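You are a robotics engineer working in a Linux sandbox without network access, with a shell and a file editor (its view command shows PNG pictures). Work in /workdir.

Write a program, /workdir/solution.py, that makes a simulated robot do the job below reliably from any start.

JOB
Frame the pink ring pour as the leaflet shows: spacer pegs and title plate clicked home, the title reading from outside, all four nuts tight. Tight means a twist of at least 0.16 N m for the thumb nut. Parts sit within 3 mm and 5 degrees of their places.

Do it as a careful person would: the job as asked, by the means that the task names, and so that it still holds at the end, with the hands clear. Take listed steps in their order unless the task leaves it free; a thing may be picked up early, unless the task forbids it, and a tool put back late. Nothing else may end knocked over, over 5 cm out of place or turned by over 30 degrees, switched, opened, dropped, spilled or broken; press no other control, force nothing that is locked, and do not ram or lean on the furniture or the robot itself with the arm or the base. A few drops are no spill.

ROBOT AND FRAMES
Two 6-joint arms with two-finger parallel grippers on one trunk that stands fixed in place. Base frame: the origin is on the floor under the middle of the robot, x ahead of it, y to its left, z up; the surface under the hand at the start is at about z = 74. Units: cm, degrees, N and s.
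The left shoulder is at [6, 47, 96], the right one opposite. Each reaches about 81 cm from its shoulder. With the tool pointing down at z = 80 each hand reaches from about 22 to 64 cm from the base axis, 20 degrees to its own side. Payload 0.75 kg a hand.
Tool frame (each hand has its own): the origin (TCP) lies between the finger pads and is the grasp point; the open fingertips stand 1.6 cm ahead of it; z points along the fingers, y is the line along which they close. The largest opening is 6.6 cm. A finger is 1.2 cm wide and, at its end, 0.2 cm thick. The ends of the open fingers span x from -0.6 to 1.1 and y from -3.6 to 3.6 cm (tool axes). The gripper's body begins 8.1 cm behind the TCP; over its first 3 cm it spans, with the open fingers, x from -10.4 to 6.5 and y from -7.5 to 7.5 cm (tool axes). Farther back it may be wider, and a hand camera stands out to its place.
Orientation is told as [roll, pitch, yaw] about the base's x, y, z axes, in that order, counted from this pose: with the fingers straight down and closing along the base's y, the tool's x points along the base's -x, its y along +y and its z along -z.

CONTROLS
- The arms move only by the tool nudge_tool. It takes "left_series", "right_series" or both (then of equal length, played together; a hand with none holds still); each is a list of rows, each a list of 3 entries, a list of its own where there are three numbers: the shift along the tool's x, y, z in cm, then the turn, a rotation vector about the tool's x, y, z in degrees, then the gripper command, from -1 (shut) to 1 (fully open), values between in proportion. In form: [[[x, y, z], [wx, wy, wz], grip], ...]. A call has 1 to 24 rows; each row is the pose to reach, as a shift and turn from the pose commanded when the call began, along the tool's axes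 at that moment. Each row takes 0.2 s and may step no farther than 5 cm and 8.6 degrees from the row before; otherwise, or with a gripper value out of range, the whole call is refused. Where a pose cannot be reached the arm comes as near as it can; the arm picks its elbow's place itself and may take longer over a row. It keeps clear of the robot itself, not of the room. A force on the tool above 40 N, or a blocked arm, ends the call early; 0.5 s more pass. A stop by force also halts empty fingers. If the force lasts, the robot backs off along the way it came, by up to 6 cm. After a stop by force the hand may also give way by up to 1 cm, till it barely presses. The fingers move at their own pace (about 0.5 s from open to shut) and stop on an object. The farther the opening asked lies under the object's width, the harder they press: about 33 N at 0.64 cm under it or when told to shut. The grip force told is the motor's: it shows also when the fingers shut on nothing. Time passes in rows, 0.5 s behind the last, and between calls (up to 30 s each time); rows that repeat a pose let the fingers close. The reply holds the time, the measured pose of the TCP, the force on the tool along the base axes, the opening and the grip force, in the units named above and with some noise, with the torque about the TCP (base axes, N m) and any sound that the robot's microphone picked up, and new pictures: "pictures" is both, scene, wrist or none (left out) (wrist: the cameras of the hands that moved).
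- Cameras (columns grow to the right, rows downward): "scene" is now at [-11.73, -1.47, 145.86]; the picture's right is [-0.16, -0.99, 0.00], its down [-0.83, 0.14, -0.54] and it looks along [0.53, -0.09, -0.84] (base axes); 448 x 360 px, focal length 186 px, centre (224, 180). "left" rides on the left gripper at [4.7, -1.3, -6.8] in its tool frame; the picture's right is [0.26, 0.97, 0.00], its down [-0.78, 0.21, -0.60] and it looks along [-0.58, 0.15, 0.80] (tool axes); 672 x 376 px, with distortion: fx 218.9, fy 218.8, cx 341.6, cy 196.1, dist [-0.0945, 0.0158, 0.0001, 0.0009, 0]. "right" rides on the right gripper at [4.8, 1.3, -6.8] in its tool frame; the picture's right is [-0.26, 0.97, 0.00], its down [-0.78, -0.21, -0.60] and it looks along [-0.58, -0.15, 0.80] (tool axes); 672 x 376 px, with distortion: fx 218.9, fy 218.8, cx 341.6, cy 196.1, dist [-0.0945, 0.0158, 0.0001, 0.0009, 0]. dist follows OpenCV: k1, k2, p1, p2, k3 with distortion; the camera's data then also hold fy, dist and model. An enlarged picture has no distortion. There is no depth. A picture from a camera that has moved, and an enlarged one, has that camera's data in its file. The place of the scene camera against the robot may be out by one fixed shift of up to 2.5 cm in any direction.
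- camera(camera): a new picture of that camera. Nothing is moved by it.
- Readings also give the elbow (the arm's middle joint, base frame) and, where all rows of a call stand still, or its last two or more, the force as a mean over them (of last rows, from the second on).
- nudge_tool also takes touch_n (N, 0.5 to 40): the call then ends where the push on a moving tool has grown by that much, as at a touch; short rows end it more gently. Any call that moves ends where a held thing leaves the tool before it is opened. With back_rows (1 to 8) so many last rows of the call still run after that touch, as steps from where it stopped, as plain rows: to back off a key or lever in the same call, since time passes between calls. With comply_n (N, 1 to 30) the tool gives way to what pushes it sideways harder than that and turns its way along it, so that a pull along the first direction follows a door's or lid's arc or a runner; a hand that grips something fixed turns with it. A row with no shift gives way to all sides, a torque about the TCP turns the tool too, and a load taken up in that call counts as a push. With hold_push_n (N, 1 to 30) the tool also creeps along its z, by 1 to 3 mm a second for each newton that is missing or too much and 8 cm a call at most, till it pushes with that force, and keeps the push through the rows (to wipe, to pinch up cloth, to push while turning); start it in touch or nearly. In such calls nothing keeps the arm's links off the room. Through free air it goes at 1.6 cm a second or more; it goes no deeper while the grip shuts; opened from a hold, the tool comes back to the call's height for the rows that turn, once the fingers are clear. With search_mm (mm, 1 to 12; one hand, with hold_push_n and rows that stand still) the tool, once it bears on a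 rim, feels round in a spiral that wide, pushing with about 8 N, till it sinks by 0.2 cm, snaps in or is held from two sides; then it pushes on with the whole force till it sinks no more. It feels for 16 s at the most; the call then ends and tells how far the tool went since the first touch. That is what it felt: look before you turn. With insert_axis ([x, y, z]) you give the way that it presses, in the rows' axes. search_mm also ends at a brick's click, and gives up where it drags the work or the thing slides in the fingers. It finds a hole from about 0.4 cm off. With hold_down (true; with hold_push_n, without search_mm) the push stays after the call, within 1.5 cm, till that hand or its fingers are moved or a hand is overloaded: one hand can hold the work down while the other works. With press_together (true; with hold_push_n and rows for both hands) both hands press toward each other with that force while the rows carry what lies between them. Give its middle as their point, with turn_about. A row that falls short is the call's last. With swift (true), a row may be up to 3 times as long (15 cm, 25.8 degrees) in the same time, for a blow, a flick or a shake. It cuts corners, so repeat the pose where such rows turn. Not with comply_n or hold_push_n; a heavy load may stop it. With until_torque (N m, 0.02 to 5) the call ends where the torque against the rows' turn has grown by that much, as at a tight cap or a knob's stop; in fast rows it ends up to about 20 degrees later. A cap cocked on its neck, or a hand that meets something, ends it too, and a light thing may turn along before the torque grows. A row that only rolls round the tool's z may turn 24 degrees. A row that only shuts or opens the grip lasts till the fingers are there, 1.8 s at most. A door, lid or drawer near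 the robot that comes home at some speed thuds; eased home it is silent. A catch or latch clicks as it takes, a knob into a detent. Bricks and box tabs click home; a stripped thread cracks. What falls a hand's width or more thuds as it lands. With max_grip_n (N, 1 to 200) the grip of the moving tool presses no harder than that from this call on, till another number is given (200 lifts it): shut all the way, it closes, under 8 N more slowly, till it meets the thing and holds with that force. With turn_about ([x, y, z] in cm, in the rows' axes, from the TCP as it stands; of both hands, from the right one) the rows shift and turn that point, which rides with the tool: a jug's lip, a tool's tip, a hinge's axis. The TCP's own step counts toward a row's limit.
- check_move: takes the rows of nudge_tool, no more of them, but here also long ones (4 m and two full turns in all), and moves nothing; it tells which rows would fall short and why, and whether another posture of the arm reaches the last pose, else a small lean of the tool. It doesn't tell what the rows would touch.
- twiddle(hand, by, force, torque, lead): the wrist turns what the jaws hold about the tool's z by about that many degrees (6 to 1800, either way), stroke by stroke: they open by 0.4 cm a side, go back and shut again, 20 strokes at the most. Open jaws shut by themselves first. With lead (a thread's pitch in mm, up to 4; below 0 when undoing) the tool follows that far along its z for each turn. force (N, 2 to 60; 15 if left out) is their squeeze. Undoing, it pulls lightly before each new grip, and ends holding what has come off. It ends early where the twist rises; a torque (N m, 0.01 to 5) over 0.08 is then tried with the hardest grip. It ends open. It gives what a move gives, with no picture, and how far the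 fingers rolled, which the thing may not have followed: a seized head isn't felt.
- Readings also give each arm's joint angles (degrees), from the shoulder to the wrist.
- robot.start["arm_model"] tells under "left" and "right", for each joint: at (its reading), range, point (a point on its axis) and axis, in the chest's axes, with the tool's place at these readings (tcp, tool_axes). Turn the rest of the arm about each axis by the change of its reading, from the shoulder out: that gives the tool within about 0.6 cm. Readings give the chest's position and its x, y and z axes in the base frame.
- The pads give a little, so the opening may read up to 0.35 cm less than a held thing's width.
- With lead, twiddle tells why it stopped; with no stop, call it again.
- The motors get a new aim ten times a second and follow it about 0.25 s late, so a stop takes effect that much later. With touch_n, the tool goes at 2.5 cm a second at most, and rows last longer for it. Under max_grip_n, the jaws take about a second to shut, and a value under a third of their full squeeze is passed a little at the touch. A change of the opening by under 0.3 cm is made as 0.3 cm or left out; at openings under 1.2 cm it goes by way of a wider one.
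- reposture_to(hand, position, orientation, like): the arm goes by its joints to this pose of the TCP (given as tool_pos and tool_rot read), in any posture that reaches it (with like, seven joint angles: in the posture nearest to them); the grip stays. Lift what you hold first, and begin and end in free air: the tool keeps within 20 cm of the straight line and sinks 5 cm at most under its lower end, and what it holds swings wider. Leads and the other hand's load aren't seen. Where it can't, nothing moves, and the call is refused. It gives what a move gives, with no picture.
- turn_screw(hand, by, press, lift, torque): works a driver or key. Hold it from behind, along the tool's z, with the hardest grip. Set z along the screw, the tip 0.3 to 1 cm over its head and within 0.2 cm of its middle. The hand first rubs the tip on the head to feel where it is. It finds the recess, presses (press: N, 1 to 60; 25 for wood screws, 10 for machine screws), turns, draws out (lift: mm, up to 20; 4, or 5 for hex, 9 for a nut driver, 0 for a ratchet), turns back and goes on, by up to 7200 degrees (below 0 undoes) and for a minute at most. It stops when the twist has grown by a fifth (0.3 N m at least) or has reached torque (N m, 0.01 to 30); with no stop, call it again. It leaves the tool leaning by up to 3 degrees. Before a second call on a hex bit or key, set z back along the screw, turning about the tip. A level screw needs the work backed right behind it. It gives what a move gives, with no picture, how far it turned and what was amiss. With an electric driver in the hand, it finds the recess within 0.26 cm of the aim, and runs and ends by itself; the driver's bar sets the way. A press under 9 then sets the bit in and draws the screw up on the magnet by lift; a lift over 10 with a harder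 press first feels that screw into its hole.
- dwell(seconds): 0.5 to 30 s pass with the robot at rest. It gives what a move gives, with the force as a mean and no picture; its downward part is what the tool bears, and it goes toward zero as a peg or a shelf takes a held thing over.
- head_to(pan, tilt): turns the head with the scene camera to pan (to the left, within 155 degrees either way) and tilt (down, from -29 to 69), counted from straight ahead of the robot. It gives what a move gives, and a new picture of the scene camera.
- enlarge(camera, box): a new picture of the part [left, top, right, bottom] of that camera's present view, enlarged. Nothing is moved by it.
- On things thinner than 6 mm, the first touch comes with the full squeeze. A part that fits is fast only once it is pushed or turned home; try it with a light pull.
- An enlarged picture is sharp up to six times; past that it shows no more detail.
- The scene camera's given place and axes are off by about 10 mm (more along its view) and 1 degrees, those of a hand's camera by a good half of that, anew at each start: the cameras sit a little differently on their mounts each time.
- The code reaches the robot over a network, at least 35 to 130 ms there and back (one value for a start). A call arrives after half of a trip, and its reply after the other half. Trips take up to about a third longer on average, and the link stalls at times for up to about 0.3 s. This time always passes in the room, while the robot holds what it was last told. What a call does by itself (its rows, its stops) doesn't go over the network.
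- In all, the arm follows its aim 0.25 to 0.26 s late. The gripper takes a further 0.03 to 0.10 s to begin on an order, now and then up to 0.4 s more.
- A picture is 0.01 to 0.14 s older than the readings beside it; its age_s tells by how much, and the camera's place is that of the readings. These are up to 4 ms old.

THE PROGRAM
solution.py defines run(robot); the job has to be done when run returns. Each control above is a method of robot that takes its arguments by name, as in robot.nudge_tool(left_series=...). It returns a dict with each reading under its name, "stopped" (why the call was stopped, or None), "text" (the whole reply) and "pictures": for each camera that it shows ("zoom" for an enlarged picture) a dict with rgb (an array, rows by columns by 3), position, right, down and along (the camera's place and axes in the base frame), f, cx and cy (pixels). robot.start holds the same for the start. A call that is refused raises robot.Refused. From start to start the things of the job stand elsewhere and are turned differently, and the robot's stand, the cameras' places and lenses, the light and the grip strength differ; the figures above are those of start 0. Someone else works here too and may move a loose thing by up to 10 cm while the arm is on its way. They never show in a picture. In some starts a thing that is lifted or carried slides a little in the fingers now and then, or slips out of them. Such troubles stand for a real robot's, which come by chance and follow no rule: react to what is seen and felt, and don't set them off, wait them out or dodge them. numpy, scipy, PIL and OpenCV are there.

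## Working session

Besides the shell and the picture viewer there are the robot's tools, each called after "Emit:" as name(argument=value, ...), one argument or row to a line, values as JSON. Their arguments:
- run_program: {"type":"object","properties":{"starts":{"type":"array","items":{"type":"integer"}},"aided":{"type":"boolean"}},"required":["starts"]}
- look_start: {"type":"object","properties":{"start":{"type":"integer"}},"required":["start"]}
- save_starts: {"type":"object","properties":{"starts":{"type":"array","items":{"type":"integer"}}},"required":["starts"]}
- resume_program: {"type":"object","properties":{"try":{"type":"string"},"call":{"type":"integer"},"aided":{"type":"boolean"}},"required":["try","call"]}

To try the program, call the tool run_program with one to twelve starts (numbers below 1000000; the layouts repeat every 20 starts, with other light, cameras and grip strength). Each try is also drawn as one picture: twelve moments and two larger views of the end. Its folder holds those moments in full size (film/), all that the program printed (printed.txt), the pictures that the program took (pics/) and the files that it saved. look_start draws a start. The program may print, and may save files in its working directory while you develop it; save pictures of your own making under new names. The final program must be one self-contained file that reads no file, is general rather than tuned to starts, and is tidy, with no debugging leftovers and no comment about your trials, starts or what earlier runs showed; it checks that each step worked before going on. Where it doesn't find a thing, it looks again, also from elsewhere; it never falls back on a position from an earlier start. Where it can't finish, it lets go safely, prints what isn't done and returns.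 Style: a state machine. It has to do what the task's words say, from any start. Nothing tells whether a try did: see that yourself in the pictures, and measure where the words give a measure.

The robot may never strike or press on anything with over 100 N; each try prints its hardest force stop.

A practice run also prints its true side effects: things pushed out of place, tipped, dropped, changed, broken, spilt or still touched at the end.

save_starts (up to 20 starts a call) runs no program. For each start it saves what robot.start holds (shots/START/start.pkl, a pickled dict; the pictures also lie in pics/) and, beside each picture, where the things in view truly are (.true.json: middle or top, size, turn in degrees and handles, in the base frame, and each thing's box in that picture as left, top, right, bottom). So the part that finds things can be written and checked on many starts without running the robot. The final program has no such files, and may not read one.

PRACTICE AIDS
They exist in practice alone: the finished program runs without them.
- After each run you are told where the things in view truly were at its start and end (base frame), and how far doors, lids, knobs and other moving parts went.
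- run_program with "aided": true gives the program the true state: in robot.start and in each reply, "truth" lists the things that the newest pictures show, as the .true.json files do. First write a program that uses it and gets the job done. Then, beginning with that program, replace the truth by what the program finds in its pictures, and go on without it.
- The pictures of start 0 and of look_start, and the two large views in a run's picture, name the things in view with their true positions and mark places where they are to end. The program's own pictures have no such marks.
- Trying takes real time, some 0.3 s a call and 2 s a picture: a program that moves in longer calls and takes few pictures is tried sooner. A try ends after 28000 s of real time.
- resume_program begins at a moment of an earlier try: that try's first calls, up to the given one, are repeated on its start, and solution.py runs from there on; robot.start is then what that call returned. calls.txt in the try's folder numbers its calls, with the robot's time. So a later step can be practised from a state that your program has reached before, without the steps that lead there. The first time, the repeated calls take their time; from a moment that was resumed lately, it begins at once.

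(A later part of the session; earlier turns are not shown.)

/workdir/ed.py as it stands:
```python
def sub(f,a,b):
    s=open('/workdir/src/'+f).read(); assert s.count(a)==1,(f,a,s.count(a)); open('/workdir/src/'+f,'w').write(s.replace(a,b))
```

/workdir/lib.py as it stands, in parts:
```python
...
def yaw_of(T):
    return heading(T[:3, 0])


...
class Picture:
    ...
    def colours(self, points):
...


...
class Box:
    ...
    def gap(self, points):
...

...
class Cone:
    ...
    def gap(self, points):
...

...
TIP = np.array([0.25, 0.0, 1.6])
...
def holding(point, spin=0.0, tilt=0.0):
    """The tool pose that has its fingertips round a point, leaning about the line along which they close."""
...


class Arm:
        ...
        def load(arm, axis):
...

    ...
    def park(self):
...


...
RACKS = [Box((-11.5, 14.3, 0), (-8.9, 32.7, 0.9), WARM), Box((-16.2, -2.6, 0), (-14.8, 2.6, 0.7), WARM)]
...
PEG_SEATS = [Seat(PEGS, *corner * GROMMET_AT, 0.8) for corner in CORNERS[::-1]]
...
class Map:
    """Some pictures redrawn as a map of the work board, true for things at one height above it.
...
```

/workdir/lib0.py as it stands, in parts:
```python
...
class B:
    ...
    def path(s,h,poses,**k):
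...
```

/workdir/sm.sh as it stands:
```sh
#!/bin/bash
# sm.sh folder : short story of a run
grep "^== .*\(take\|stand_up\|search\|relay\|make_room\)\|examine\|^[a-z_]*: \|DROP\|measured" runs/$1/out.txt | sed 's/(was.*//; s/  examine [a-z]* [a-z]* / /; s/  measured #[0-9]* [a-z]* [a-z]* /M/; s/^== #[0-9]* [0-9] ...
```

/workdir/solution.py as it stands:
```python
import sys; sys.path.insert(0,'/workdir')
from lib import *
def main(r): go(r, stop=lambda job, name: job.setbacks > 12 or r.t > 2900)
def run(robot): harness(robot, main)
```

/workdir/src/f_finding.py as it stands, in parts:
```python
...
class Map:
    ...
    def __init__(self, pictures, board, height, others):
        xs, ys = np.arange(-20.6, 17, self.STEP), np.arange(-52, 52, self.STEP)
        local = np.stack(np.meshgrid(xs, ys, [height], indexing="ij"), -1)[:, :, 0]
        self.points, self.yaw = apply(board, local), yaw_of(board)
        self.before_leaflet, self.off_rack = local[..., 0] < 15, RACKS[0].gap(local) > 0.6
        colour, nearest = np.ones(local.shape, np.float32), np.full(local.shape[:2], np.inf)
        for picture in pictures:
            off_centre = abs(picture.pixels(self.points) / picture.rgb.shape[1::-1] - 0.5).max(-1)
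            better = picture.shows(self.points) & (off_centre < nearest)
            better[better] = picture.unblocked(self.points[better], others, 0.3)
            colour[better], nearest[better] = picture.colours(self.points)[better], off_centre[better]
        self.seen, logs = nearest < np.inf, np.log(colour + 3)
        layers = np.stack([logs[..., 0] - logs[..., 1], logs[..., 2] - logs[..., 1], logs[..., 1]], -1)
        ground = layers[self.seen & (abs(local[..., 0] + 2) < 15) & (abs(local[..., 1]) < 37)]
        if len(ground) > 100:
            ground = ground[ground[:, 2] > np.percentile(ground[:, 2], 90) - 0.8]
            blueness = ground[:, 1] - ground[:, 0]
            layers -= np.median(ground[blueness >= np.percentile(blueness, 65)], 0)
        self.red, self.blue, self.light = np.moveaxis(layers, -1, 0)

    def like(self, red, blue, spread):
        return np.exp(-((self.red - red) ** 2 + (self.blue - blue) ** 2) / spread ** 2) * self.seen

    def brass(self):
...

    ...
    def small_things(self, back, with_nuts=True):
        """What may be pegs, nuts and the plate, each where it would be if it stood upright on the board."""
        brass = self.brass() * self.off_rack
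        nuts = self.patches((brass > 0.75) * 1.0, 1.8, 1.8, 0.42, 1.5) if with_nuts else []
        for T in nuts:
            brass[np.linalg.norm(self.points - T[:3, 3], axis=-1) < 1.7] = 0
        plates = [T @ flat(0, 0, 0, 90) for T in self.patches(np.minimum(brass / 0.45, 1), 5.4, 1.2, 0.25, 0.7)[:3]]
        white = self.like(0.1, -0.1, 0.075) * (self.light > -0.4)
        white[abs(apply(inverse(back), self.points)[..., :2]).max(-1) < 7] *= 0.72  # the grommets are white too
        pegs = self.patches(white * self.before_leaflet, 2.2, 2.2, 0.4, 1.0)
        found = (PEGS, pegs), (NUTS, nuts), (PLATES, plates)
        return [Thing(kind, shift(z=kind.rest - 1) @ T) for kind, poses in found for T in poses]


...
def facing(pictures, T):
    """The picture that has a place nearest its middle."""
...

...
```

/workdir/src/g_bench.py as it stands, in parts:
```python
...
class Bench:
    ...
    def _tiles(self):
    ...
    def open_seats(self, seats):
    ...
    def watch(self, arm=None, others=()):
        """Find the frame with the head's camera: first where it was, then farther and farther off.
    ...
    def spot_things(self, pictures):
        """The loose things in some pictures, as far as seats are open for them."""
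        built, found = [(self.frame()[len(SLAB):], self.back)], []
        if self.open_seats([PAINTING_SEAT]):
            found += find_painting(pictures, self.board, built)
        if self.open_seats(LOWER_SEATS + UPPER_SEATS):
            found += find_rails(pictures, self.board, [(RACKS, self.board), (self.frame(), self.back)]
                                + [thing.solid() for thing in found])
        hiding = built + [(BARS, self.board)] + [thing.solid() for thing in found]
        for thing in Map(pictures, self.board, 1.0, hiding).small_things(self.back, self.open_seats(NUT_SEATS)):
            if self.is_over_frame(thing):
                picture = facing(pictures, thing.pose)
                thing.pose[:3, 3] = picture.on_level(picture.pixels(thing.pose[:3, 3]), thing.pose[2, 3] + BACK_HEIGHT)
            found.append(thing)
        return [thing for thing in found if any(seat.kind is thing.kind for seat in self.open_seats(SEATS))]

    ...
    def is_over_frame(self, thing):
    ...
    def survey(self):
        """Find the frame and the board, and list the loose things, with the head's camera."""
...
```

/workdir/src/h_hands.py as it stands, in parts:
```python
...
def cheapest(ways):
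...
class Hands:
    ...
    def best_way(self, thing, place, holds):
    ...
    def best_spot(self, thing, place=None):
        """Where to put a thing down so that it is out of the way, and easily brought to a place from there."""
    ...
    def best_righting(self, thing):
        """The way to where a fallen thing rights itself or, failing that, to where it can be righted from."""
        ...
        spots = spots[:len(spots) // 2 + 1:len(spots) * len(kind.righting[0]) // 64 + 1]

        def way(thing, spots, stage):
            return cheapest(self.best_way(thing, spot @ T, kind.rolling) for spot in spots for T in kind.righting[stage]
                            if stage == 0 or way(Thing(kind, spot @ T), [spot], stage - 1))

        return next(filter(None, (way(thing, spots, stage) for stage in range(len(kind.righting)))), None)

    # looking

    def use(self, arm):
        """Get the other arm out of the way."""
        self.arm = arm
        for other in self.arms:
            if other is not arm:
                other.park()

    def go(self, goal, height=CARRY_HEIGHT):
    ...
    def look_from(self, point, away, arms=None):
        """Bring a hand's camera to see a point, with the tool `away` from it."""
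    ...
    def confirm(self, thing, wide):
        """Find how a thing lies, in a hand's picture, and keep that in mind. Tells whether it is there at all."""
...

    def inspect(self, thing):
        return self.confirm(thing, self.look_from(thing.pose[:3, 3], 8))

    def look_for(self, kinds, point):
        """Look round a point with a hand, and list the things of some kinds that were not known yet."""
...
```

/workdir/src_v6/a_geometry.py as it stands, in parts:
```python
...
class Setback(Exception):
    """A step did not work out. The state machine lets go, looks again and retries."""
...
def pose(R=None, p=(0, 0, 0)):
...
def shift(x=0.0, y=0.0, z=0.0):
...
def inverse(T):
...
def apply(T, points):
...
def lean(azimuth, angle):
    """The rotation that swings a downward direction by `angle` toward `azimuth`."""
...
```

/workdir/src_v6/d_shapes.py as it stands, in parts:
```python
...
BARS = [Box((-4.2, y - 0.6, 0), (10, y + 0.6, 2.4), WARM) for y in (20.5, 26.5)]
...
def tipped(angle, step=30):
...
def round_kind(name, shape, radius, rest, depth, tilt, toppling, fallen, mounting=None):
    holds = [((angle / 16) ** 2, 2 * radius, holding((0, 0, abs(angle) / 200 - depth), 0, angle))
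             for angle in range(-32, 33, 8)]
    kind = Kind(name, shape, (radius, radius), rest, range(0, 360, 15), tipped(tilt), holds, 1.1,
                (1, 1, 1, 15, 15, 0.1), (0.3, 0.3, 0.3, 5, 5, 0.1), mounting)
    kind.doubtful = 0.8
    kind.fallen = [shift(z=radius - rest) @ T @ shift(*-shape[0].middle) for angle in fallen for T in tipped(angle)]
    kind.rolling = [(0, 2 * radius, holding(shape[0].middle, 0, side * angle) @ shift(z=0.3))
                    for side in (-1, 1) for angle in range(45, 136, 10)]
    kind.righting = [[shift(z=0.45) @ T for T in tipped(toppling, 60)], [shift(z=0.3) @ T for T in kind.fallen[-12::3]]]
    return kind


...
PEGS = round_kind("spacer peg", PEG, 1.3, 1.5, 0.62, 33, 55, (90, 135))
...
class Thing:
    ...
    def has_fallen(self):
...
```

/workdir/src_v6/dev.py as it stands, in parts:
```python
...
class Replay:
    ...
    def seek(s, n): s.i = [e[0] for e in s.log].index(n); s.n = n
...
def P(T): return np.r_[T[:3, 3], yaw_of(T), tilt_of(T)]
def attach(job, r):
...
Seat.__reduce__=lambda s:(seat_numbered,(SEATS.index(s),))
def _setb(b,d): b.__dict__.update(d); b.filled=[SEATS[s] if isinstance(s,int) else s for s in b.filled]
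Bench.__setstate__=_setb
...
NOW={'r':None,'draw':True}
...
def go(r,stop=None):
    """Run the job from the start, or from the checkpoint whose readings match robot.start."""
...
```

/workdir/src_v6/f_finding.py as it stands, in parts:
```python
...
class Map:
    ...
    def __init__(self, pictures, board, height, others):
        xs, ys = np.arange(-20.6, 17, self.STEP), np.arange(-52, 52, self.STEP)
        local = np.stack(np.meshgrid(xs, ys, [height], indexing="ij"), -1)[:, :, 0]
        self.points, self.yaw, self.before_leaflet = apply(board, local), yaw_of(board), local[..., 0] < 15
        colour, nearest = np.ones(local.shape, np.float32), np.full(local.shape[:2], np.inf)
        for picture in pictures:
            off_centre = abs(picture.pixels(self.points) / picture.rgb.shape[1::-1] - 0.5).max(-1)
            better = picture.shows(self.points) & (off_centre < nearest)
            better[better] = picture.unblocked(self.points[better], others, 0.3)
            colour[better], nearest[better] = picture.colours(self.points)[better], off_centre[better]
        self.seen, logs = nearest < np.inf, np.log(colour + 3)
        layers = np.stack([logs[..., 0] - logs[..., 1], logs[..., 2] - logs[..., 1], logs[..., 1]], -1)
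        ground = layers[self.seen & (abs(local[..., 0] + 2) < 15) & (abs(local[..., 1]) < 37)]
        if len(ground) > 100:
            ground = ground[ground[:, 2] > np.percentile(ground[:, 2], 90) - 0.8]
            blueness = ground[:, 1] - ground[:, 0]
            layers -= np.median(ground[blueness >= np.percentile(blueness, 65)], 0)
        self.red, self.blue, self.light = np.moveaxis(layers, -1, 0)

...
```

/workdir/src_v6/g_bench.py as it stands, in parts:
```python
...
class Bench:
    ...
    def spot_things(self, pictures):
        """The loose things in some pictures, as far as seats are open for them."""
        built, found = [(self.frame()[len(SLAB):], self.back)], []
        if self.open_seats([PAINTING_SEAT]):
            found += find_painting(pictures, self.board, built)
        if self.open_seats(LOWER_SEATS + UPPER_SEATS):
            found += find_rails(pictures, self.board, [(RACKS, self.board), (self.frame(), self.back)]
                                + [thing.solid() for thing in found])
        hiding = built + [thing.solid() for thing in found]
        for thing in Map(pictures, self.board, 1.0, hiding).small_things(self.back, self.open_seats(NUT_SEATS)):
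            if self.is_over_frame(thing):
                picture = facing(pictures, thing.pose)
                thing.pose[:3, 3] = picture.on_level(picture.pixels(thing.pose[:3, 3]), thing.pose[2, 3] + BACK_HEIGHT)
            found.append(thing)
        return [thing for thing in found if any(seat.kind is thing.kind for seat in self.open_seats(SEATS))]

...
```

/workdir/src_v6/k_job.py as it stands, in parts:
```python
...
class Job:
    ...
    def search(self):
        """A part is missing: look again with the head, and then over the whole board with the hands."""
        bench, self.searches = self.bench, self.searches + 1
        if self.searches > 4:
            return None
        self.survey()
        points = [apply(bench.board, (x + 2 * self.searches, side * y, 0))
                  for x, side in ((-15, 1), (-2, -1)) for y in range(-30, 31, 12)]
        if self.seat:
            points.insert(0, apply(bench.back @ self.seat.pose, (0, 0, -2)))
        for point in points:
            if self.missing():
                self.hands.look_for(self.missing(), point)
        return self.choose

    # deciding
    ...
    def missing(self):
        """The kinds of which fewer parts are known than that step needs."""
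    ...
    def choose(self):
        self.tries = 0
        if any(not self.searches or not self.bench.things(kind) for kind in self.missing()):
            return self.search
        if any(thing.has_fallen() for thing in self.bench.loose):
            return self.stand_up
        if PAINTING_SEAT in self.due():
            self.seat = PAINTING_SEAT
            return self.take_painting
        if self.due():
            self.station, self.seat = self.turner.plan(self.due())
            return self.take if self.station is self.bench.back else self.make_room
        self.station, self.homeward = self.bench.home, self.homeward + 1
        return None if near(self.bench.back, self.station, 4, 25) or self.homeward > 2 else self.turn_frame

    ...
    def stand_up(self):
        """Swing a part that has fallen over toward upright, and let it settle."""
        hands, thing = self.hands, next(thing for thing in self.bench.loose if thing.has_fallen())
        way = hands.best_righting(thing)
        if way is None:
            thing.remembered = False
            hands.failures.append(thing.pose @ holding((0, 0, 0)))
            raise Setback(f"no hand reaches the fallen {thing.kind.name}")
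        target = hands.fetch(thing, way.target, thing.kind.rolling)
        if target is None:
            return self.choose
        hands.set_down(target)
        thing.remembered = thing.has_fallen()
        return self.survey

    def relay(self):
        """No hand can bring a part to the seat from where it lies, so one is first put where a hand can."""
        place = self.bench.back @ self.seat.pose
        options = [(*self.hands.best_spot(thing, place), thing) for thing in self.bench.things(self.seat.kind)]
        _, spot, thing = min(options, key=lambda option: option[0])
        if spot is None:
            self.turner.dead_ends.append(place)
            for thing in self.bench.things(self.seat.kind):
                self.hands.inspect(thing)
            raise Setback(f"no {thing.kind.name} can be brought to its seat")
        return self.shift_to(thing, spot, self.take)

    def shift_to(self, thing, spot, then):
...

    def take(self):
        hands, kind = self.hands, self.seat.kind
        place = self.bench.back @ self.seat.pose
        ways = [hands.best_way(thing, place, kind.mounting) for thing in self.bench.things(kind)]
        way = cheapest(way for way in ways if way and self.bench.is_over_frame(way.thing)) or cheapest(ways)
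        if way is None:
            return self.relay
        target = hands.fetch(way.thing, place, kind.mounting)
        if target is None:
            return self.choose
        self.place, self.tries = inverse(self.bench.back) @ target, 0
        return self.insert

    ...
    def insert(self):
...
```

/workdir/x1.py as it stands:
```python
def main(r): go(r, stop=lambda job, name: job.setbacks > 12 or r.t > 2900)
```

```bash
cd /workdir && python3 - <<'E'
from ed import sub
sub('d_shapes.py','''    kind.righting = [[shift(z=0.45) @ T for T in tipped(toppling, 60)], [shift(z=0.3) @ T for T in kind.fallen[-12::3]]]
''','''    askew = shift(*shape[0].middle) @ pose(lean(90, 30))
    kind.rolling += [(5, 2 * radius, askew @ holding((0, 0, 0), 0, angle) @ shift(z=0.5)) for angle in range(-45, 46, 15)]
    kind.righting = [[shift(z=0.45) @ T for T in tipped(toppling, 60)], [shift(z=0.3) @ T for T in kind.fallen[-12::3]]]
''')
sub('k_job.py','''        if any(thing.has_fallen() for thing in self.bench.loose):
            return self.stand_up
''','''        if any(map(self.hands.needs_righting, self.bench.loose)):
            return self.stand_up
''')
sub('k_job.py','''next(thing for thing in self.bench.loose if thing.has_fallen())''','''next(filter(self.hands.needs_righting, self.bench.loose))''')
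sub('h_hands.py','''    # looking
''','''    def needs_righting(self, thing):
        """Whether a thing has fallen over, or lies so awkwardly that it can only be taken like a fallen one."""
        if thing.has_fallen() or not (thing.remembered and thing.kind.rolling):
            return thing.has_fallen()
        return self.best_way(thing, None, thing.kind.holds) is None and self.best_righting(thing) is not None

    # looking
''')
sub('k_job.py','''        options = [(*self.hands.best_spot(thing, place), thing) for thing in self.bench.things(self.seat.kind)]
        _, spot, thing = min(options, key=lambda option: option[0])
        if spot is None:
            self.turner.dead_ends.append(place)
            for thing in self.bench.things(self.seat.kind):
                self.hands.inspect(thing)
            raise Setback(f"no {thing.kind.name} can be brought to its seat")
        return self.shift_to(thing, spot, self.take)
''','''        options = [(*self.hands.best_spot(thing, place), thing) for thing in self.candidates()]
        _, spot, thing = min(options, key=lambda option: option[0])
        if spot is not None:
            return self.shift_to(thing, spot, self.take)
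        for thing in self.candidates():
            if self.hands.confirm(thing, self.hands.look_from(thing.pose[:3, 3], 8)):
                self.turner.dead_ends.append(place)
        raise Setback(f"no {thing.kind.name} can be brought to its seat")
''')
sub('h_hands.py','''    def inspect(self, thing):
        return self.confirm(thing, self.look_from(thing.pose[:3, 3], 8))

''','')
sub('k_job.py','''    def take(self):
        hands, kind = self.hands, self.seat.kind
        place = self.bench.back @ self.seat.pose
        ways = [hands.best_way(thing, place, kind.mounting) for thing in self.bench.things(kind)]
        way = cheapest(way for way in ways if way and self.bench.is_over_frame(way.thing)) or cheapest(ways)
''','''    def candidates(self):
        """The parts for the seat. Those that have come to lie on the frame go first, if a hand can take them."""
        things = self.bench.things(self.seat.kind)
        strays = filter(self.bench.is_over_frame, things)
        return [thing for thing in strays if self.hands.best_spot(thing)[1] is not None] or things

    def take(self):
        hands, kind = self.hands, self.seat.kind
        place = self.bench.back @ self.seat.pose
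        way = cheapest(hands.best_way(thing, place, kind.mounting) for thing in self.candidates())
''')
sub('k_job.py','''        points = [apply(bench.board, (x + 2 * self.searches, side * y, 0))
                  for x, side in ((-15, 1), (-2, -1)) for y in range(-30, 31, 12)]
        if self.seat:
            points.insert(0, apply(bench.back @ self.seat.pose, (0, 0, -2)))
        for point in points:
            if self.missing():
                self.hands.look_for(self.missing(), point)
        return self.choose
''','''        points = [apply(bench.back @ self.seat.pose, (0, 0, -2))] if self.seat else []
        points += [apply(bench.board, (x + 2 * self.searches, side * y, 0))
                   for x, side in ((-15, 1), (-2, -1)) for y in range(-30, 31, 12)]
        for point in points:
            if self.missing():
                self.hands.look_for(self.missing(), point)
        if not self.missing():
            return self.choose
        bench.refuted.clear()
        return self.survey
''')
E
sed -i 's/^def _setb(b,d): b.__dict__.update(d);/def _setb(b,d): b.refuted=[]; b.__dict__.update(d);/' src/dev.py
grep -n -A6 "^def lean" src/a_geometry.py; ./mk.sh x1.py; cat > an47.py <<'E'
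from an12 import *
for ck,name in ((140,'take'),(189,'take')):
    r=Replay('runs/053_start75'); n,t,job=pickle.load(open(glob.glob('runs/053_start75/ck_%04d_%s.pkl'%(ck,name))[0],'rb')); attach(job,r); r.seek(n); NOW['r']=r
    h,b=job.hands,job.bench
    for th in b.things(PEGS):
        t=time.time(); w=h.best_righting(th)
        print(ck,th.pose[:3,3].round(1),th.pose[:3,2].round(2),th.remembered,h.needs_righting(th),time.time()-t)
        if w: print('   ',w.cost,w.arm.name,'pick',apply(w.pick,TIP),w.pick[:3,2],w.pick[:3,1],'target',P(w.target), 'in tool axis',(inverse(w.pick)@th.pose)[:3,2])
E
python3 an47.py 2>&1 | grep -v best_spot
```

```text
100:def lean(azimuth, angle):
101-    """The rotation that swings a downward direction by `angle` toward `azimuth`."""
102-    return turn(rot_z(azimuth) @ [0, -angle, 0])
103-
104-
105-def distance(A, B):
106-    """How far apart two poses are, seen from above."""
140 [39.3 23.6 76.2] [0. 0. 1.] False False 5.924339532852173
    3.205692787564696 left pick [39.48 23.57 75.56] [ 0.71  0.   -0.71] [-0.  1.  0.] target [ 35.44  36.46  76.62 -34.82  55.  ] in tool axis [-0.71  0.   -0.71]
140 [56.8  7.2 77.3] [ 0.01 -0.55  0.84] True True 15.570314884185791
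    3.2359271060816 left pick [56.86  7.27 76.7 ] [ 0.21 -0.35 -0.91] [0.96 0.23 0.14] target [37.89 15.47 76.62 30.14 55.  ] in tool axis [-0.82  0.   -0.57]
189 [55.8  8.2 76.8] [-0.02 -0.01  1.  ] True False 7.310614347457886
    15.17634764691454 left pick [56.01  8.24 76.15] [ 0.69  0.22 -0.69] [ 0.29 -0.96 -0.01] target [ 37.88  15.47  76.62 120.15  55.  ] in tool axis [ 0.71 -0.   -0.71]
189 [58.3  4.7 77.3] [ 0.07 -0.53  0.84] True True 11.570757389068604
    2.330252061426272 left pick [58.37  4.8  76.69] [ 0.26 -0.49 -0.83] [0.95 0.3  0.12] target [35.48 15.46 76.62 11.82 55.  ] in tool axis [-0.91  0.   -0.42]
```

```bash
cd /workdir && python3 - <<'E'
from ed import sub
sub('d_shapes.py','''    askew = shift(*shape[0].middle) @ pose(lean(90, 30))
    kind.rolling += [(5, 2 * radius, askew @ holding((0, 0, 0), 0, angle) @ shift(z=0.5)) for angle in range(-45, 46, 15)]
''','')
E
./mk.sh x1.py; cat > an50.py <<'E'
from an12 import *
import io,contextlib
ims=[]
for ck in (52,987):
    f=glob.glob('runs/053_start59/ck_%04d_survey.pkl'%ck) or glob.glob('runs/053_start59/ck_00*_survey.pkl')
    r=Replay('runs/053_start59'); n,t,job=pickle.load(open(f[0],'rb')); attach(job,r); r.seek(n); NOW['r']=r
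    b=job.bench
    for a in job.arms: a.park()
    b.watch(); pics=b._tiles()
    print([(t.kind.name,t.pose[:2,3].round(1)) for t in b.spot_things(pics)])
    m=Map(pics,b.board,1.0,[(BARS,b.board)]); m2=Map(pics,b.board,2.8,[])
    ims.append(np.vstack([m.brass()[::-1,::-1],m2.like(0.32,-0.48,0.11)[::-1,::-1]])*255)
    for name,p,z in (('plate',(29.1,-3.9),1.0),('rack',(37.8,30),1.0),('nut',(29.5,-24.9),1),('rail',(49,-11.7),2.8),('rail',(49,-17.4),2.8),('table',(40,-42),1.0),('board',(34,-10),1)):
        mm=m if z==1 else m2
        i=np.unravel_index(np.hypot(*(mm.points[...,:2]-p).transpose(2,0,1)).argmin(),mm.red.shape); s=np.s_[i[0]-2:i[0]+3,i[1]-2:i[1]+3]
        print(name,'%.2f %.2f %.2f'%(np.median(mm.red[s]),np.median(mm.blue[s]),np.median(mm.light[s])),np.median(facing(pics,shift(*mm.points[i])).colours(mm.points[s]).reshape(-1,3),0))
cv2.imwrite('v/a.png',cv2.resize(np.hstack(ims).astype(np.uint8),None,fx=1.4,fy=1.4))
E
python3 an50.py
```

```text
  watch #52 True [47.15  4.22 75.72  0.    0.  ] 0.0s
[('picture', array([50.1, 27.7])), ('upper rail', array([ 49.1, -28.6])), ('upper rail', array([ 49.1, -17.4])), ('spacer peg', array([29.2, 28.2])), ('spacer peg', array([29.7, 22.2])), ('spacer peg', array([40.9, 41.1])), ('spacer peg', array([32.1, 17.4])), ('thumb nut', array([ 37. , -34.5])), ('thumb nut', array([ 31.7, -17. ])), ('thumb nut', array([ 29.8, -33. ])), ('thumb nut', array([ 29.3, -24.8])), ('title plate', array([ 44.7, -11.9])), ('title plate', array([ 44.9, -23.1])), ('title plate', array([ 56.7, -23.8]))]
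plate 0.09 -0.53 0.17 [234.87 231.6  139.61]
rack 0.18 -0.37 0.14 [254.5  224.72 154.25]
nut 0.09 -0.83 0.22 [249.98 244.9  106.23]
rail 0.19 -0.46 0.14 [254.66 223.54 139.9 ]
rail 0.24 -0.48 0.09 [254.79 212.16 131.3 ]
table 0.07 -0.27 0.25 [254.84 253.39 193.54]
board 0.00 -0.00 0.09 [201.46 214.68 216.26]
  watch #989 True [ 46.64   2.87  75.72 -73.6    0.  ] 0.1s
[('title plate', array([29.1, -3.7])), ('title plate', array([ 33.2, -44.7])), ('title plate', array([ 47.6, -46.7]))]
plate 0.09 -0.55 0.14 [249.44 238.7  142.96]
rack 0.18 -0.37 0.08 [254.   225.01 154.56]
nut 0.00 0.00 0.03 [202.28 214.96 216.5 ]
rail 0.00 -0.00 0.02 [199.26 212.25 213.44]
rail 0.00 -0.00 0.02 [199.19 212.25 213.66]
table 0.07 -0.27 0.20 [254.76 253.69 193.98]
board 0.00 -0.00 0.00 [195.84 208.45 209.74]
```

View /workdir/v/a.png

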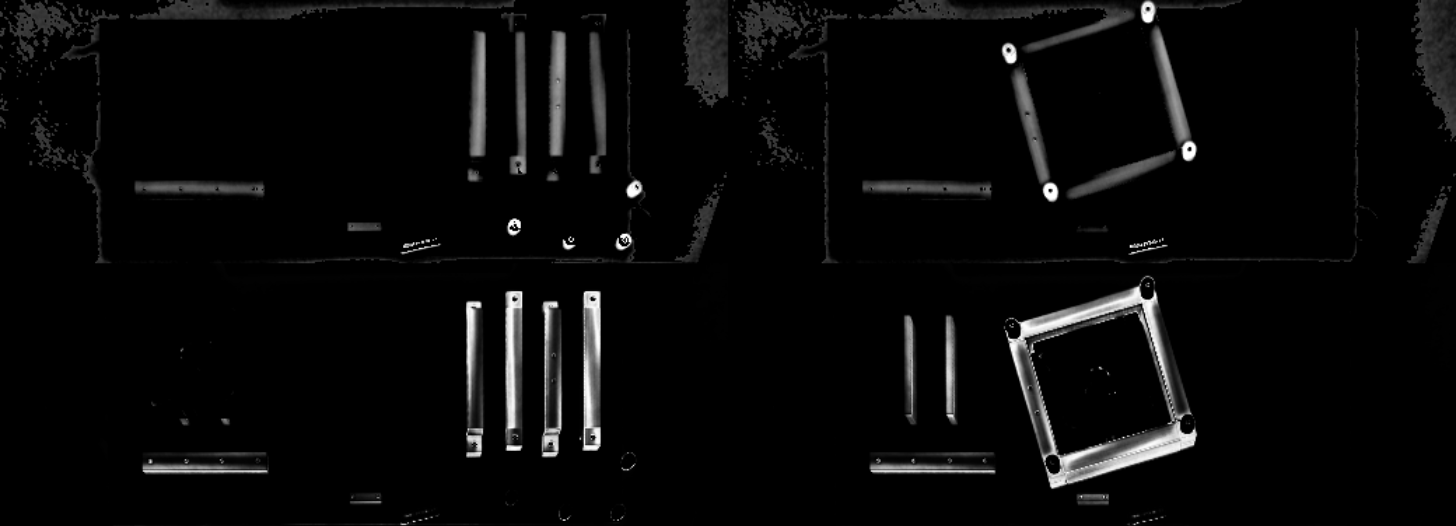

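```bash
cd /workdir && python3 - <<'E'
from ed import sub
sub('f_finding.py','''        self.red, self.blue, self.light = np.moveaxis(layers, -1, 0)
''','''        self.red, self.blue, self.light = np.moveaxis(layers, -1, 0)
        overexposed = (colour[..., 0] > 244) & (self.blue < -0.2)  # wood and brass that are redder than they show
        self.red[overexposed] = np.maximum(self.red[overexposed], 0.27)
''')
E
./mk.sh x1.py; python3 an50.py | grep '^\['; cat > an51.py <<'E'
import importlib,sys,pickle,io,contextlib,time
L=importlib.import_module(sys.argv[1]); sys.modules['lib']=L
globals().update(vars(L))
out={}
for folder in sorted(glob.glob('runs/05*_start*')+glob.glob('runs/04[4-9]_start*')):
    fs=sorted(glob.glob(folder+'/ck_*_survey.pkl')+glob.glob(folder+'/ck_*_make_room.pkl'))
    if not fs or not os.path.exists(folder+'/log.pkl'): continue
    r=Replay(folder)
    for f in fs[:1]+fs[3:4]+fs[-1:]:
        try:
            n,t,job=pickle.load(open(f,'rb')); attach(job,r); r.seek(n); NOW['r']=r
            with contextlib.redirect_stdout(io.StringIO()): job.bench.loose=[]; job.survey()
            out[f]=[(t.kind.name,t.pose[:2,3].round(1)) for t in job.bench.loose]
        except Exception as e: out[f]=[(repr(e)[:40],np.zeros(2))]
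pickle.dump(out,open('sv_%s.pkl'%sys.argv[1],'wb'))
E
(timeout 550 python3 an51.py lib53 > wa.txt 2>&1 &) ; timeout 550 python3 an51.py lib; sleep 15; cat wa.txt; python3 - <<'E'
import pickle,numpy as np
A,B=(pickle.load(open('/workdir/sv_%s.pkl'%k,'rb')) for k in ('lib53','lib'))
print(len(A))
for f in A:
    m=lambda a,L:any(a[0]==b[0] and np.hypot(*(a[1]-b[1]))<1 for b in L)
    lost=[a for a in A[f] if not m(a,B[f])]; new=[b for b in B[f] if not m(b,A[f])]
    if lost or new: print(f[5:],'lost',lost,'new',new)
E
```

```text
[('picture', array([50.1, 27.7])), ('upper rail', array([ 49.1, -28.6])), ('upper rail', array([ 49.1, -17.4])), ('lower rail', array([ 49.1, -11.8])), ('drilled rail', array([ 49.1, -23. ])), ('spacer peg', array([29.2, 28.2])), ('spacer peg', array([29.7, 22.2])), ('spacer peg', array([40.9, 41.1])), ('spacer peg', array([32.1, 17.4])), ('thumb nut', array([ 31.7, -17. ])), ('thumb nut', array([ 37. , -34.5])), ('thumb nut', array([ 29.4, -32.6])), ('thumb nut', array([ 29.5, -25. ])), ('title plate', array([29.2, -3.8]))]
[('title plate', array([29.1, -3.7]))]replay diverges at call 727: enlarge
Traceback (most recent call last):
  File "<stdin>", line 2, in <module>
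  File "<stdin>", line 2, in <genexpr>
FileNotFoundError: [Errno 2] No such file or directory: '/workdir/sv_lib53.pkl'
```

```bash
cd /workdir && sed -i 's/except Exception as e/except BaseException as e/' an51.py; sed -n 27,49p src/dev.py | cut -c1-200; (timeout 550 python3 an51.py lib53 > wa.txt 2>&1 &) ; timeout 550 python3 an51.py lib; while pgrep -f an51.py >/dev/null; do sleep 2; done; cat wa.txt; cat > an52.py <<'E'
import pickle,numpy as np
A,B=(pickle.load(open('/workdir/sv_%s.pkl'%k,'rb')) for k in ('lib53','lib'))
print(len(A))
for f in A:
    m=lambda a,L:any(a[0]==b[0] and np.hypot(*(a[1]-b[1]))<1 for b in L)
    lost=[a for a in A[f] if not m(a,B[f])]; new=[b for b in B[f] if not m(b,A[f])]
    if lost or new: print(f[5:],'lost',lost,'new',new)
E
python3 an52.py | sed 's/array//g' | cut -c1-250
```

```text
class Replay:
    class Refused(Exception): pass
    def __init__(s, folder):
        s.folder = folder; s.log = pickle.load(open(folder + '/log.pkl', 'rb')); s.i = 0; s.n = s.log[0][0]; s.t = 0
        have = sorted({int(os.path.basename(f).split('_')[0]) for f in glob.glob(folder + '/pics/*.png')} - {0}); want = [e[0] for e in s.log[1:] if e[3].get('pictures')]
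        s.num = dict(zip(want[::-1], have[::-1])); s.start = s.get(0)
    def get(s, i):
        n, name, k, e = s.log[i]
        if 'refused' in e: raise s.Refused(e['refused'])
        e = dict(e); s.t = e.get('time_s', s.t)
        fs = {c: '%s/pics/%03d_%s.png' % (s.folder, s.num.get(n, 0), c) for c in e['pictures']}
        e['pictures'] = {c: dict(p, rgb=np.ascontiguousarray(cv2.imread(fs[c])[..., ::-1])) for c, p in e['pictures'].items() if os.path.exists(fs[c])}
        return e
    def seek(s, n): s.i = [e[0] for e in s.log].index(n); s.n = n
    def __getattr__(s, name):
        if name.startswith('_'): raise AttributeError(name)
        def g(**k):
            s.i += 1; s.n += 1
            if s.i >= len(s.log) or s.log[s.i][1] != name: raise SystemExit('replay diverges at call %d: %s' % (s.n, name))
            return s.get(s.i)
        return g
    def __reduce__(s): return (dict, ())
    def save(s): pass
76
048_start65/ck_0050_survey.pkl lost [('title plate', ([43.1, 24.8]))] new [('title plate', ([45.3, 24.6]))]
048_start65/ck_0713_make_room.pkl lost [('title plate', ([43.1, 24.7]))] new [('title plate', ([45.3, 24.5]))]
048_start65/ck_0876_make_room.pkl lost [('title plate', ([43.1, 24.7]))] new [('title plate', ([44.9, 24.3]))]
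053_start47/ck_0725_survey.pkl lost [("Setback('the frame is not to be seen')", ([0., 0.]))] new [("SystemExit('replay diverges at call 727:", ([0., 0.]))]
053_start59/ck_0051_survey.pkl lost [('title plate', ([ 44.9, -11.9]))] new [('lower rail', ([ 49.1, -11.8])), ('drilled rail', ([ 49.1, -23. ])), ('title plate', ([29.1, -3.7]))]
053_start59/ck_0534_make_room.pkl lost [('thumb nut', ([29.9, -5.5])), ('title plate', ([37.8, 33.7]))] new [('thumb nut', ([ 29.7, -25.1])), ('title plate', ([29.1, -3.5]))]
053_start59/ck_1333_make_room.pkl lost [('title plate', ([37.6, 33.5]))] new [('title plate', ([29.1, -3.7]))]
053_start64/ck_0915_survey.pkl lost [("Setback('the frame is not to be seen')", ([0., 0.]))] new [("SystemExit('replay diverges at call 917:", ([0., 0.]))]
```

```bash
cd /workdir && python3 - <<'E'
from ed import sub
sub('f_finding.py','''        self.points, self.yaw = apply(board, local), yaw_of(board)
        self.before_leaflet, self.off_rack = local[..., 0] < 15, RACKS[0].gap(local) > 0.6
''','''        self.points, self.yaw, self.before_leaflet = apply(board, local), yaw_of(board), local[..., 0] < 15
''')
sub('f_finding.py','self.brass() * self.off_rack','self.brass()')
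sub('g_bench.py','built + [(BARS, self.board)] + [thing','built + [thing')
E
./mk.sh x1.py; timeout 550 python3 an51.py lib;python3 an52.py | sed 's/array//g' | cut -c1-200; cat > x9.py <<'E'
def main(r):
    NOW['from']='053'; NOW['ck']=140
    go(r, stop=lambda job, name: job.setbacks > 6 or not job.bench.open_seats(PEG_SEATS) or r.t > 700)
E
sed -n 68,87p src/dev.py | cut -c1-220; sed -n 174,197p src/dev.py | cut -c1-220; grep -n "^140\|^139\|^141" runs/053_start75/calls.txt | cut -c1-150; ls runs/053_start75/ck_0140*
```

```text
76
053_start47/ck_0725_survey.pkl lost [("Setback('the frame is not to be seen')", ([0., 0.]))] new [("SystemExit('replay diverges at call 727:", ([0., 0.]))]
053_start59/ck_0051_survey.pkl lost [('title plate', ([ 44.9, -11.9]))] new [('lower rail', ([ 49.1, -11.8])), ('drilled rail', ([ 49.1, -23. ])), ('title plate', ([29.1, -3.7]))]
053_start59/ck_0534_make_room.pkl lost [('thumb nut', ([29.9, -5.5])), ('title plate', ([37.8, 33.7]))] new [('thumb nut', ([ 29.7, -25.1])), ('title plate', ([29.1, -3.5]))]
053_start59/ck_1333_make_room.pkl lost [('title plate', ([37.6, 33.5]))] new [('title plate', ([29.1, -3.7]))]
053_start64/ck_0915_survey.pkl lost [("Setback('the frame is not to be seen')", ([0., 0.]))] new [("SystemExit('replay diverges at call 917:", ([0., 0.]))]
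def attach(job, r):
    job.robot = job.overview.robot = r
    for a in job.arms: a.robot = r
def checkpoint(job, tag=''):
    r = job.robot
    if isinstance(r, Recorder): pickle.dump((r.n, r.t, job), open('ck_%04d_%s.pkl' % (r.n, tag), 'wb')); r.save()
    print('== #%d %.0fs %s' % (r.n, r.t, tag))
def restore(r, folder, n):
    n, t, job = pickle.load(open(sorted(glob.glob('/workdir/runs/%s/ck_%04d_*.pkl' % (folder, n)))[-1], 'rb'))
    attach(job, r)
    if isinstance(r, Recorder): r.n = n; r.log[0] = (n,) + r.log[0][1:]
    return job
def truths(name, start):
    return [t for t in json.load(open('/workdir/shots/%d/pics/000_scene.true.json' % (start % 20)))['things'] if t['name'] == name]
def this_start(): return int(os.getcwd().split('start')[-1].split('_')[0])
def harness(robot, main):
    r = Recorder(robot); keep = sys.stdout; sys.stdout = open('out.txt', 'w', buffering=1)
    try: main(r)
    except Exception: traceback.print_exc(file=sys.stdout); print('CRASH', traceback.format_exc()[-300:], file=keep)
    finally: r.save(); sys.stdout = keep
class Stop(Exception): pass
_step=Job.step
def _dev_step(job,state):
    NOW['r']=job.robot; job.state_name=state.__name__
    checkpoint(job,state.__name__)
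    if NOW.get('stop') and NOW['stop'](job,state.__name__): raise Stop()
    return _step(job,state)
Job.step=_dev_step
def go(r,stop=None):
    """Run the job from the start, or from the checkpoint whose readings match robot.start."""
    NOW['stop']=stop; NOW['r']=r; t=r.start.get('time_s',0); job=None; state='prepare'
    if t>0:
        for f in sorted(glob.glob('/workdir/runs/%s_start%d/ck_*.pkl'%(NOW.get('from','*'),this_start())))[::-1]:
            try: n,tt,j=pickle.load(open(f,'rb'))
            except Exception: continue
            if n==NOW.get('ck') or (not NOW.get('ck') and abs(tt-t)<0.051 and abs(j.arms[0].width-r.start['left_width'])<0.03):
                job=j; attach(job,r); r.n=n; r.log[0]=(n,)+r.log[0][1:]; state=job.state_name; print('resumed from',f); break
        assert job, 'no checkpoint at %s'%t
    else: job=Job(r)
    try: job.run(getattr(job,state))
    except Stop: print('stopped')
    print('END steps %d setbacks %d t %.0f filled %d'%(job.steps,job.setbacks,r.t,len(job.bench.filled) if job.bench else 0))
    print('END steps %d setbacks %d t %.0f filled %d'%(job.steps,job.setbacks,r.t,len(job.bench.filled) if job.bench else 0),file=sys.__stdout__)
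    return job
139:139 210.6 s enlarge
140:140 210.8 s enlarge
141:141 215.1 s nudge_tool
runs/053_start75/ck_0140_choose.pkl
runs/053_start75/ck_0140_take.pkl
```

```bash
cd /workdir && sed -i "s/state=job.state_name; print/state=NOW.get('state',job.state_name); print/" src/dev.py && sed -i "s/NOW\['ck'\]=140/NOW['ck']=140; NOW['state']='choose'/" x9.py && ./mk.sh x9.py
```

```text
(no output)
```

Emit:
resume_program(
  try="053_start75",
  call=140,
)

```text
start 75: the program ran to its end; ended at 417 s after 129 calls; force stops 0; side effects: none; picture: runs/054_start75/film.png
truly, at the start (base frame, cm): frame back middle [51.8, 4.0, 77.0], turned -90.0 degrees; pink ring pour middle [54.7, 27.5, 77.9], turned -90.0 degrees; drilled rail middle [53.8, -23.2, 76.0], turned -180.0 degrees; plain rail middle [53.8, -12.0, 76.0], turned -180.0 degrees; plain rail middle [53.8, -17.6, 76.0], turned -180.0 degrees; plain rail middle [53.8, -28.8, 76.0], turned -180.0 degrees; spacer peg middle [37.0, 34.1, 75.9], turned 31.0 degrees; spacer peg middle [54.8, 38.6, 75.9], turned -73.0 degrees; spacer peg middle [39.0, 23.6, 75.9], turned 133.0 degrees; spacer peg middle [41.3, 42.7, 75.3], turned 160.0 degrees; thumb nut middle [34.0, -8.7, 75.2], turned -7.0 degrees; thumb nut middle [38.8, -17.2, 75.2], turned 170.0 degrees; title plate middle [35.7, 7.5, 75.5], turned -63.0 degrees; framing work board middle [50.0, 4.0, 75.5], turned -90.0 degrees
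truly, at the end (base frame, cm): frame back middle [51.6, 4.1, 77.0], turned -90.0 degrees; pink ring pour middle [54.7, 27.5, 77.9], turned -90.0 degrees; drilled rail middle [53.7, -23.2, 76.0], turned -180.0 degrees; plain rail middle [53.7, -12.0, 76.0], turned -180.0 degrees; plain rail middle [53.7, -17.6, 76.0], turned -180.0 degrees; plain rail middle [53.8, -28.8, 76.0], turned -180.0 degrees; spacer peg middle [55.8, 8.4, 76.3], turned 97.0 degrees; spacer peg middle [55.9, -0.1, 76.4], turned 75.0 degrees; spacer peg middle [47.4, -0.2, 76.4], turned -152.0 degrees; thumb nut middle [34.0, -8.7, 75.2], turned -7.0 degrees; thumb nut middle [51.7, -32.6, 75.2], turned 157.0 degrees; thumb nut middle [38.8, -17.2, 75.2], turned 170.0 degrees; thumb nut middle [55.5, -33.0, 75.2], turned -8.0 degrees; title plate middle [35.7, 7.5, 75.5], turned -63.0 degrees; framing work board middle [50.0, 4.0, 75.5], turned -90.0 degrees; leaflet middle [79.3, 3.9, 87.3], turned -91.0 degrees
END steps 32 setbacks 1 t 417 filled 4
```

```bash
cd /workdir && ./sm.sh 054_start75 2500; diff -r src_v6 src | grep -c '^[<>]'; cat final.sh mk.sh
```

```text
stand_up| #143 q 0.90 [56.84 7.17 77.32 0.91 33.06] |take| #168 q 0.89 [37.72 15.54 76.1 3.66 32.54] | #171 q 0.90 [37.75 15.53 76.09 3.68 32.58] | #201 q 0.89 [55.81 8.19 76.94 0.59 2.89] |M[ 0. -0.03 0.27 0.03 2.69] fast False| #217 q 0.80 [55.78 8.26 76.77 0.09 1.49] |M[-0.04 0.04 0.08 -0.55 1.71] fast True|take| #221 q 0.95 [38.81 23.51 76.24 0.24 0.36] | #252 q 0.91 [55.91 -0.16 76.89 0.52 1.58] |M[-0.02 0.04 0.26 -0.01 1.65] fast False| #269 q 0.84 [55.82 -0.14 76.72 0.7 3.11] |M[-0.09 0.04 0.11 0.16 3.12] fast True|

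132
#!/bin/bash
cd /workdir; cat src/[a-z]_*.py > solution.py; python3 -c "import solution"; awk 'length>120' solution.py | wc -l; wc -l solution.py
#!/bin/bash
# mk.sh [experiment.py] : build solution.py (dev) and lib.py
cd /workdir
cat src/[a-z]_*.py src/dev.py > lib.py
if [ -n "$1" ]; then (echo "import sys; sys.path.insert(0,'/workdir')"; echo "from lib import *"; cat $1; echo "def run(robot): harness(robot, main)") > solution.py; fi
python3 -c "import lib"
```

```bash
cd /workdir && diff -r src_v6 src -x dev.py | cut -c1-150
```

```text
diff -r -x dev.py src_v6/f_finding.py src/f_finding.py
31a32,33
>         overexposed = (colour[..., 0] > 244) & (self.blue < -0.2)  # wood and brass that are redder than they show
>         self.red[overexposed] = np.maximum(self.red[overexposed], 0.27)
64c66
<         """Pegs, nuts and the plate, each where it would be if it stood upright on the board."""
---
>         """What may be pegs, nuts and the plate, each where it would be if it stood upright on the board."""
69c71
<         plates = [T @ flat(0, 0, 0, 90) for T in self.patches(np.minimum(brass / 0.45, 1), 5.4, 1.2, 0.25, 0.7)[:1]]
---
>         plates = [T @ flat(0, 0, 0, 90) for T in self.patches(np.minimum(brass / 0.45, 1), 5.4, 1.2, 0.25, 0.7)[:3]]
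diff -r -x dev.py src_v6/g_bench.py src/g_bench.py
12a13
>         self.refuted = []  # sightings that a hand's close look did not bear out
100,108c101,121
<         shape, freedom = self.frame(), (1.5, 1.5, 0.02, 0.1, 0.1, 3)
<         best = Fit([picture], shape, self.back, freedom, others=others)
<         tries = [(0.76, 24, yaw) for yaw in (0, -5, 5, -12, 12)] + [(0.6, 130, yaw) for yaw in range(-42, 43, 7)]
<         for enough, reach, yaw in tries:
<             if best.quality < enough:
<                 guess = slide_to_edges(picture, shape, self.back @ flat(0, 0, 0, yaw), reach, others)
<                 best = max(best, Fit([picture], shape, guess, freedom, others=others),
<                            key=lambda fit: fit.quality * (fit.count > 100))
<         if best.quality < 0.55 or best.count <= 100:
---
>         shape, fits = self.frame(), []
> 
>         def attempt(guess):
>             fit = Fit([picture], shape, guess, (1.5, 1.5, 0.02, 0.1, 0.1, 3), others=others)
>             fit.quality *= fit.count > 100
>             fits.append(fit)
>             fits.sort(key=lambda fit: -fit.quality)
> 
>         def search(start, reach, yaws, enough):
>             for yaw in yaws:
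>                 if fits[0].quality < enough:
>                     attempt(slide_to_edges(picture, shape, start @ flat(0, 0, 0, yaw), reach, others))
> 
>         attempt(self.back)
>         search(self.back, 24, (0, -5, 5, -12, 12), 0.76)
>         search(fits[0].pose, 16, (-2, 2), 0.66)
>         search(self.back, 130, sorted(range(-42, 43, 6), key=abs), 0.6)
>         for fit in fits[:3]:
>             search(fit.pose, 16, (-2, 2, 0, -4, 4), 0.66)
>         search(fits[0].pose, 16, (-1.5, 1.5, 0), 0.66)
>         if fits[0].quality < 0.55:
110c123
<         self.back = self.seen_back = levelled(best.pose, self.home[2, 3])
---
>         self.back = self.seen_back = levelled(fits[0].pose, self.home[2, 3])
154c167,175
<         return all(distance(thing.pose, other.pose) > 1.9 for other in self.things(thing.kind))
---
>         """Whether a sighting adds to the list. There is only one plate."""
>         known = self.things(thing.kind)
>         return not known if thing.kind is PLATES else all(distance(thing.pose, other.pose) > 1.9 for other in known)
> 
>     def is_mounted(self, thing):
>         return any(seat.kind is thing.kind and distance(self.back @ seat.pose, thing.pose) < 1 for seat in self.filled)
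> 
>     def strikes(self, thing):
>         return sum(other.kind is thing.kind and distance(thing.pose, other.pose) < 2.2 for other in self.refuted)
165c186,188
<         self.loose += list(filter(self.is_new, self.spot_things(pictures)))
---
>         for thing in sorted(self.spot_things(pictures), key=self.strikes):
>             if self.is_new(thing) and self.strikes(thing) < 2:
>                 self.loose.append(thing)
diff -r -x dev.py src_v6/h_hands.py src/h_hands.py
110a111,116
>     def needs_righting(self, thing):
>         """Whether a thing has fallen over, or lies so awkwardly that it can only be taken like a fallen one."""
>         if thing.has_fallen() or not (thing.remembered and thing.kind.rolling):
>             return thing.has_fallen()
>         return self.best_way(thing, None, thing.kind.holds) is None and self.best_righting(thing) is not None
> 
145,147c151,152
<     def inspect(self, thing):
<         """Take a close look at a thing, and keep in mind how it lies."""
<         wide = self.look_from(thing.pose[:3, 3], 8)
---
>     def confirm(self, thing, wide):
>         """Find how a thing lies, in a hand's picture, and keep that in mind. Tells whether it is there at all."""
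149c154,159
<         thing.pose, thing.remembered = fit.pose if fit.quality >= SURE else thing.pose, fit.quality >= SURE
---
>         thing.remembered = fit.quality >= SURE and not self.bench.is_mounted(Thing(thing.kind, fit.pose))
>         if thing.remembered:
>             thing.pose = fit.pose
>         else:
>             self.bench.refuted.append(Thing(thing.kind, thing.pose))
>         return thing.remembered
158,161c168,169
<             if thing.kind in kinds and bench.is_new(thing):
<                 fit = examine(thing, self.view(wide, thing), bench.screens())
<                 if fit.quality >= SURE and bench.is_new(Thing(thing.kind, fit.pose)):
<                     bench.loose.append(Thing(thing.kind, fit.pose, True))
---
>             if thing.kind in kinds and bench.is_new(thing) and self.confirm(thing, wide) and bench.is_new(thing):
>                 bench.loose.append(thing)
175,177c183
<                 fit = examine(thing, self.view(self.arm.look(), thing), self.bench.screens(thing))
<                 if fit.quality < SURE:
<                     thing.remembered = False
---
>                 if not self.confirm(thing, self.arm.look()):
179d184
<             thing.pose = fit.pose
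187c192,195
<                 self.lift(thing, inverse(self.arm.tool()) @ thing.pose, shift(z=2) @ way.pick)
---
>                 held = inverse(self.arm.tool()) @ thing.pose
>                 if thing.kind.small:
>                     held[1, 3] = (inverse(way.pick) @ thing.pose)[1, 3]  # the fingers centre it
>                 self.lift(thing, held, shift(z=2) @ way.pick)
diff -r -x dev.py src_v6/i_turning.py src/i_turning.py
50c50
<         corners = [start] + [T for T in stations if not near(T, start, 2.2, 1)] + [goal]
---
>         corners = [start] + [T for T in stations if not near(T, start, 0.9, 1)] + [goal]
diff -r -x dev.py src_v6/k_job.py src/k_job.py
70,73c70,72
<         points = [apply(bench.board, (x + 2 * self.searches, side * y, 0))
<                   for x, side in ((-15, 1), (-2, -1)) for y in range(-30, 31, 12)]
<         if self.seat:
<             points.insert(0, apply(bench.back @ self.seat.pose, (0, 0, -2)))
---
>         points = [apply(bench.back @ self.seat.pose, (0, 0, -2))] if self.seat else []
>         points += [apply(bench.board, (x + 2 * self.searches, side * y, 0))
>                    for x, side in ((-15, 1), (-2, -1)) for y in range(-30, 31, 12)]
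77c76,79
<         return self.choose
---
>         if not self.missing():
>             return self.choose
>         bench.refuted.clear()
>         return self.survey
94c96
<         if any(thing.has_fallen() for thing in self.bench.loose):
---
>         if any(map(self.hands.needs_righting, self.bench.loose)):
126c128
<         hands, thing = self.hands, next(thing for thing in self.bench.loose if thing.has_fallen())
---
>         hands, thing = self.hands, next(filter(self.hands.needs_righting, self.bench.loose))
142c144
<         options = [(*self.hands.best_spot(thing, place), thing) for thing in self.bench.things(self.seat.kind)]
---
>         options = [(*self.hands.best_spot(thing, place), thing) for thing in self.candidates()]
144,149c146,151
<         if spot is None:
<             self.turner.dead_ends.append(place)
<             for thing in self.bench.things(self.seat.kind):
<                 self.hands.inspect(thing)
<             raise Setback(f"no {thing.kind.name} can be brought to its seat")
<         return self.shift_to(thing, spot, self.take)
---
>         if spot is not None:
>             return self.shift_to(thing, spot, self.take)
>         for thing in self.candidates():
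>             if self.hands.confirm(thing, self.hands.look_from(thing.pose[:3, 3], 8)):
>                 self.turner.dead_ends.append(place)
>         raise Setback(f"no {thing.kind.name} can be brought to its seat")
160a163,168
>     def candidates(self):
>         """The parts for the seat. Those that have come to lie on the frame go first, if a hand can take them."""
>         things = self.bench.things(self.seat.kind)
>         strays = filter(self.bench.is_over_frame, things)
>         return [thing for thing in strays if self.hands.best_spot(thing)[1] is not None] or things
> 
164,165c172
<         ways = [hands.best_way(thing, place, kind.mounting) for thing in self.bench.things(kind)]
<         way = cheapest(way for way in ways if way and self.bench.is_over_frame(way.thing)) or cheapest(ways)
---
>         way = cheapest(hands.best_way(thing, place, kind.mounting) for thing in self.candidates())
```

```bash
cd /workdir && echo "def main(r): go(r, stop=lambda job, name: job.setbacks > 16 or r.t > 3000)" > x1.py && ./final.sh && cp solution.py clean_055.py && ./mk.sh x1.py && cp lib.py lib55.py
```

```text
0
2414 solution.py
```

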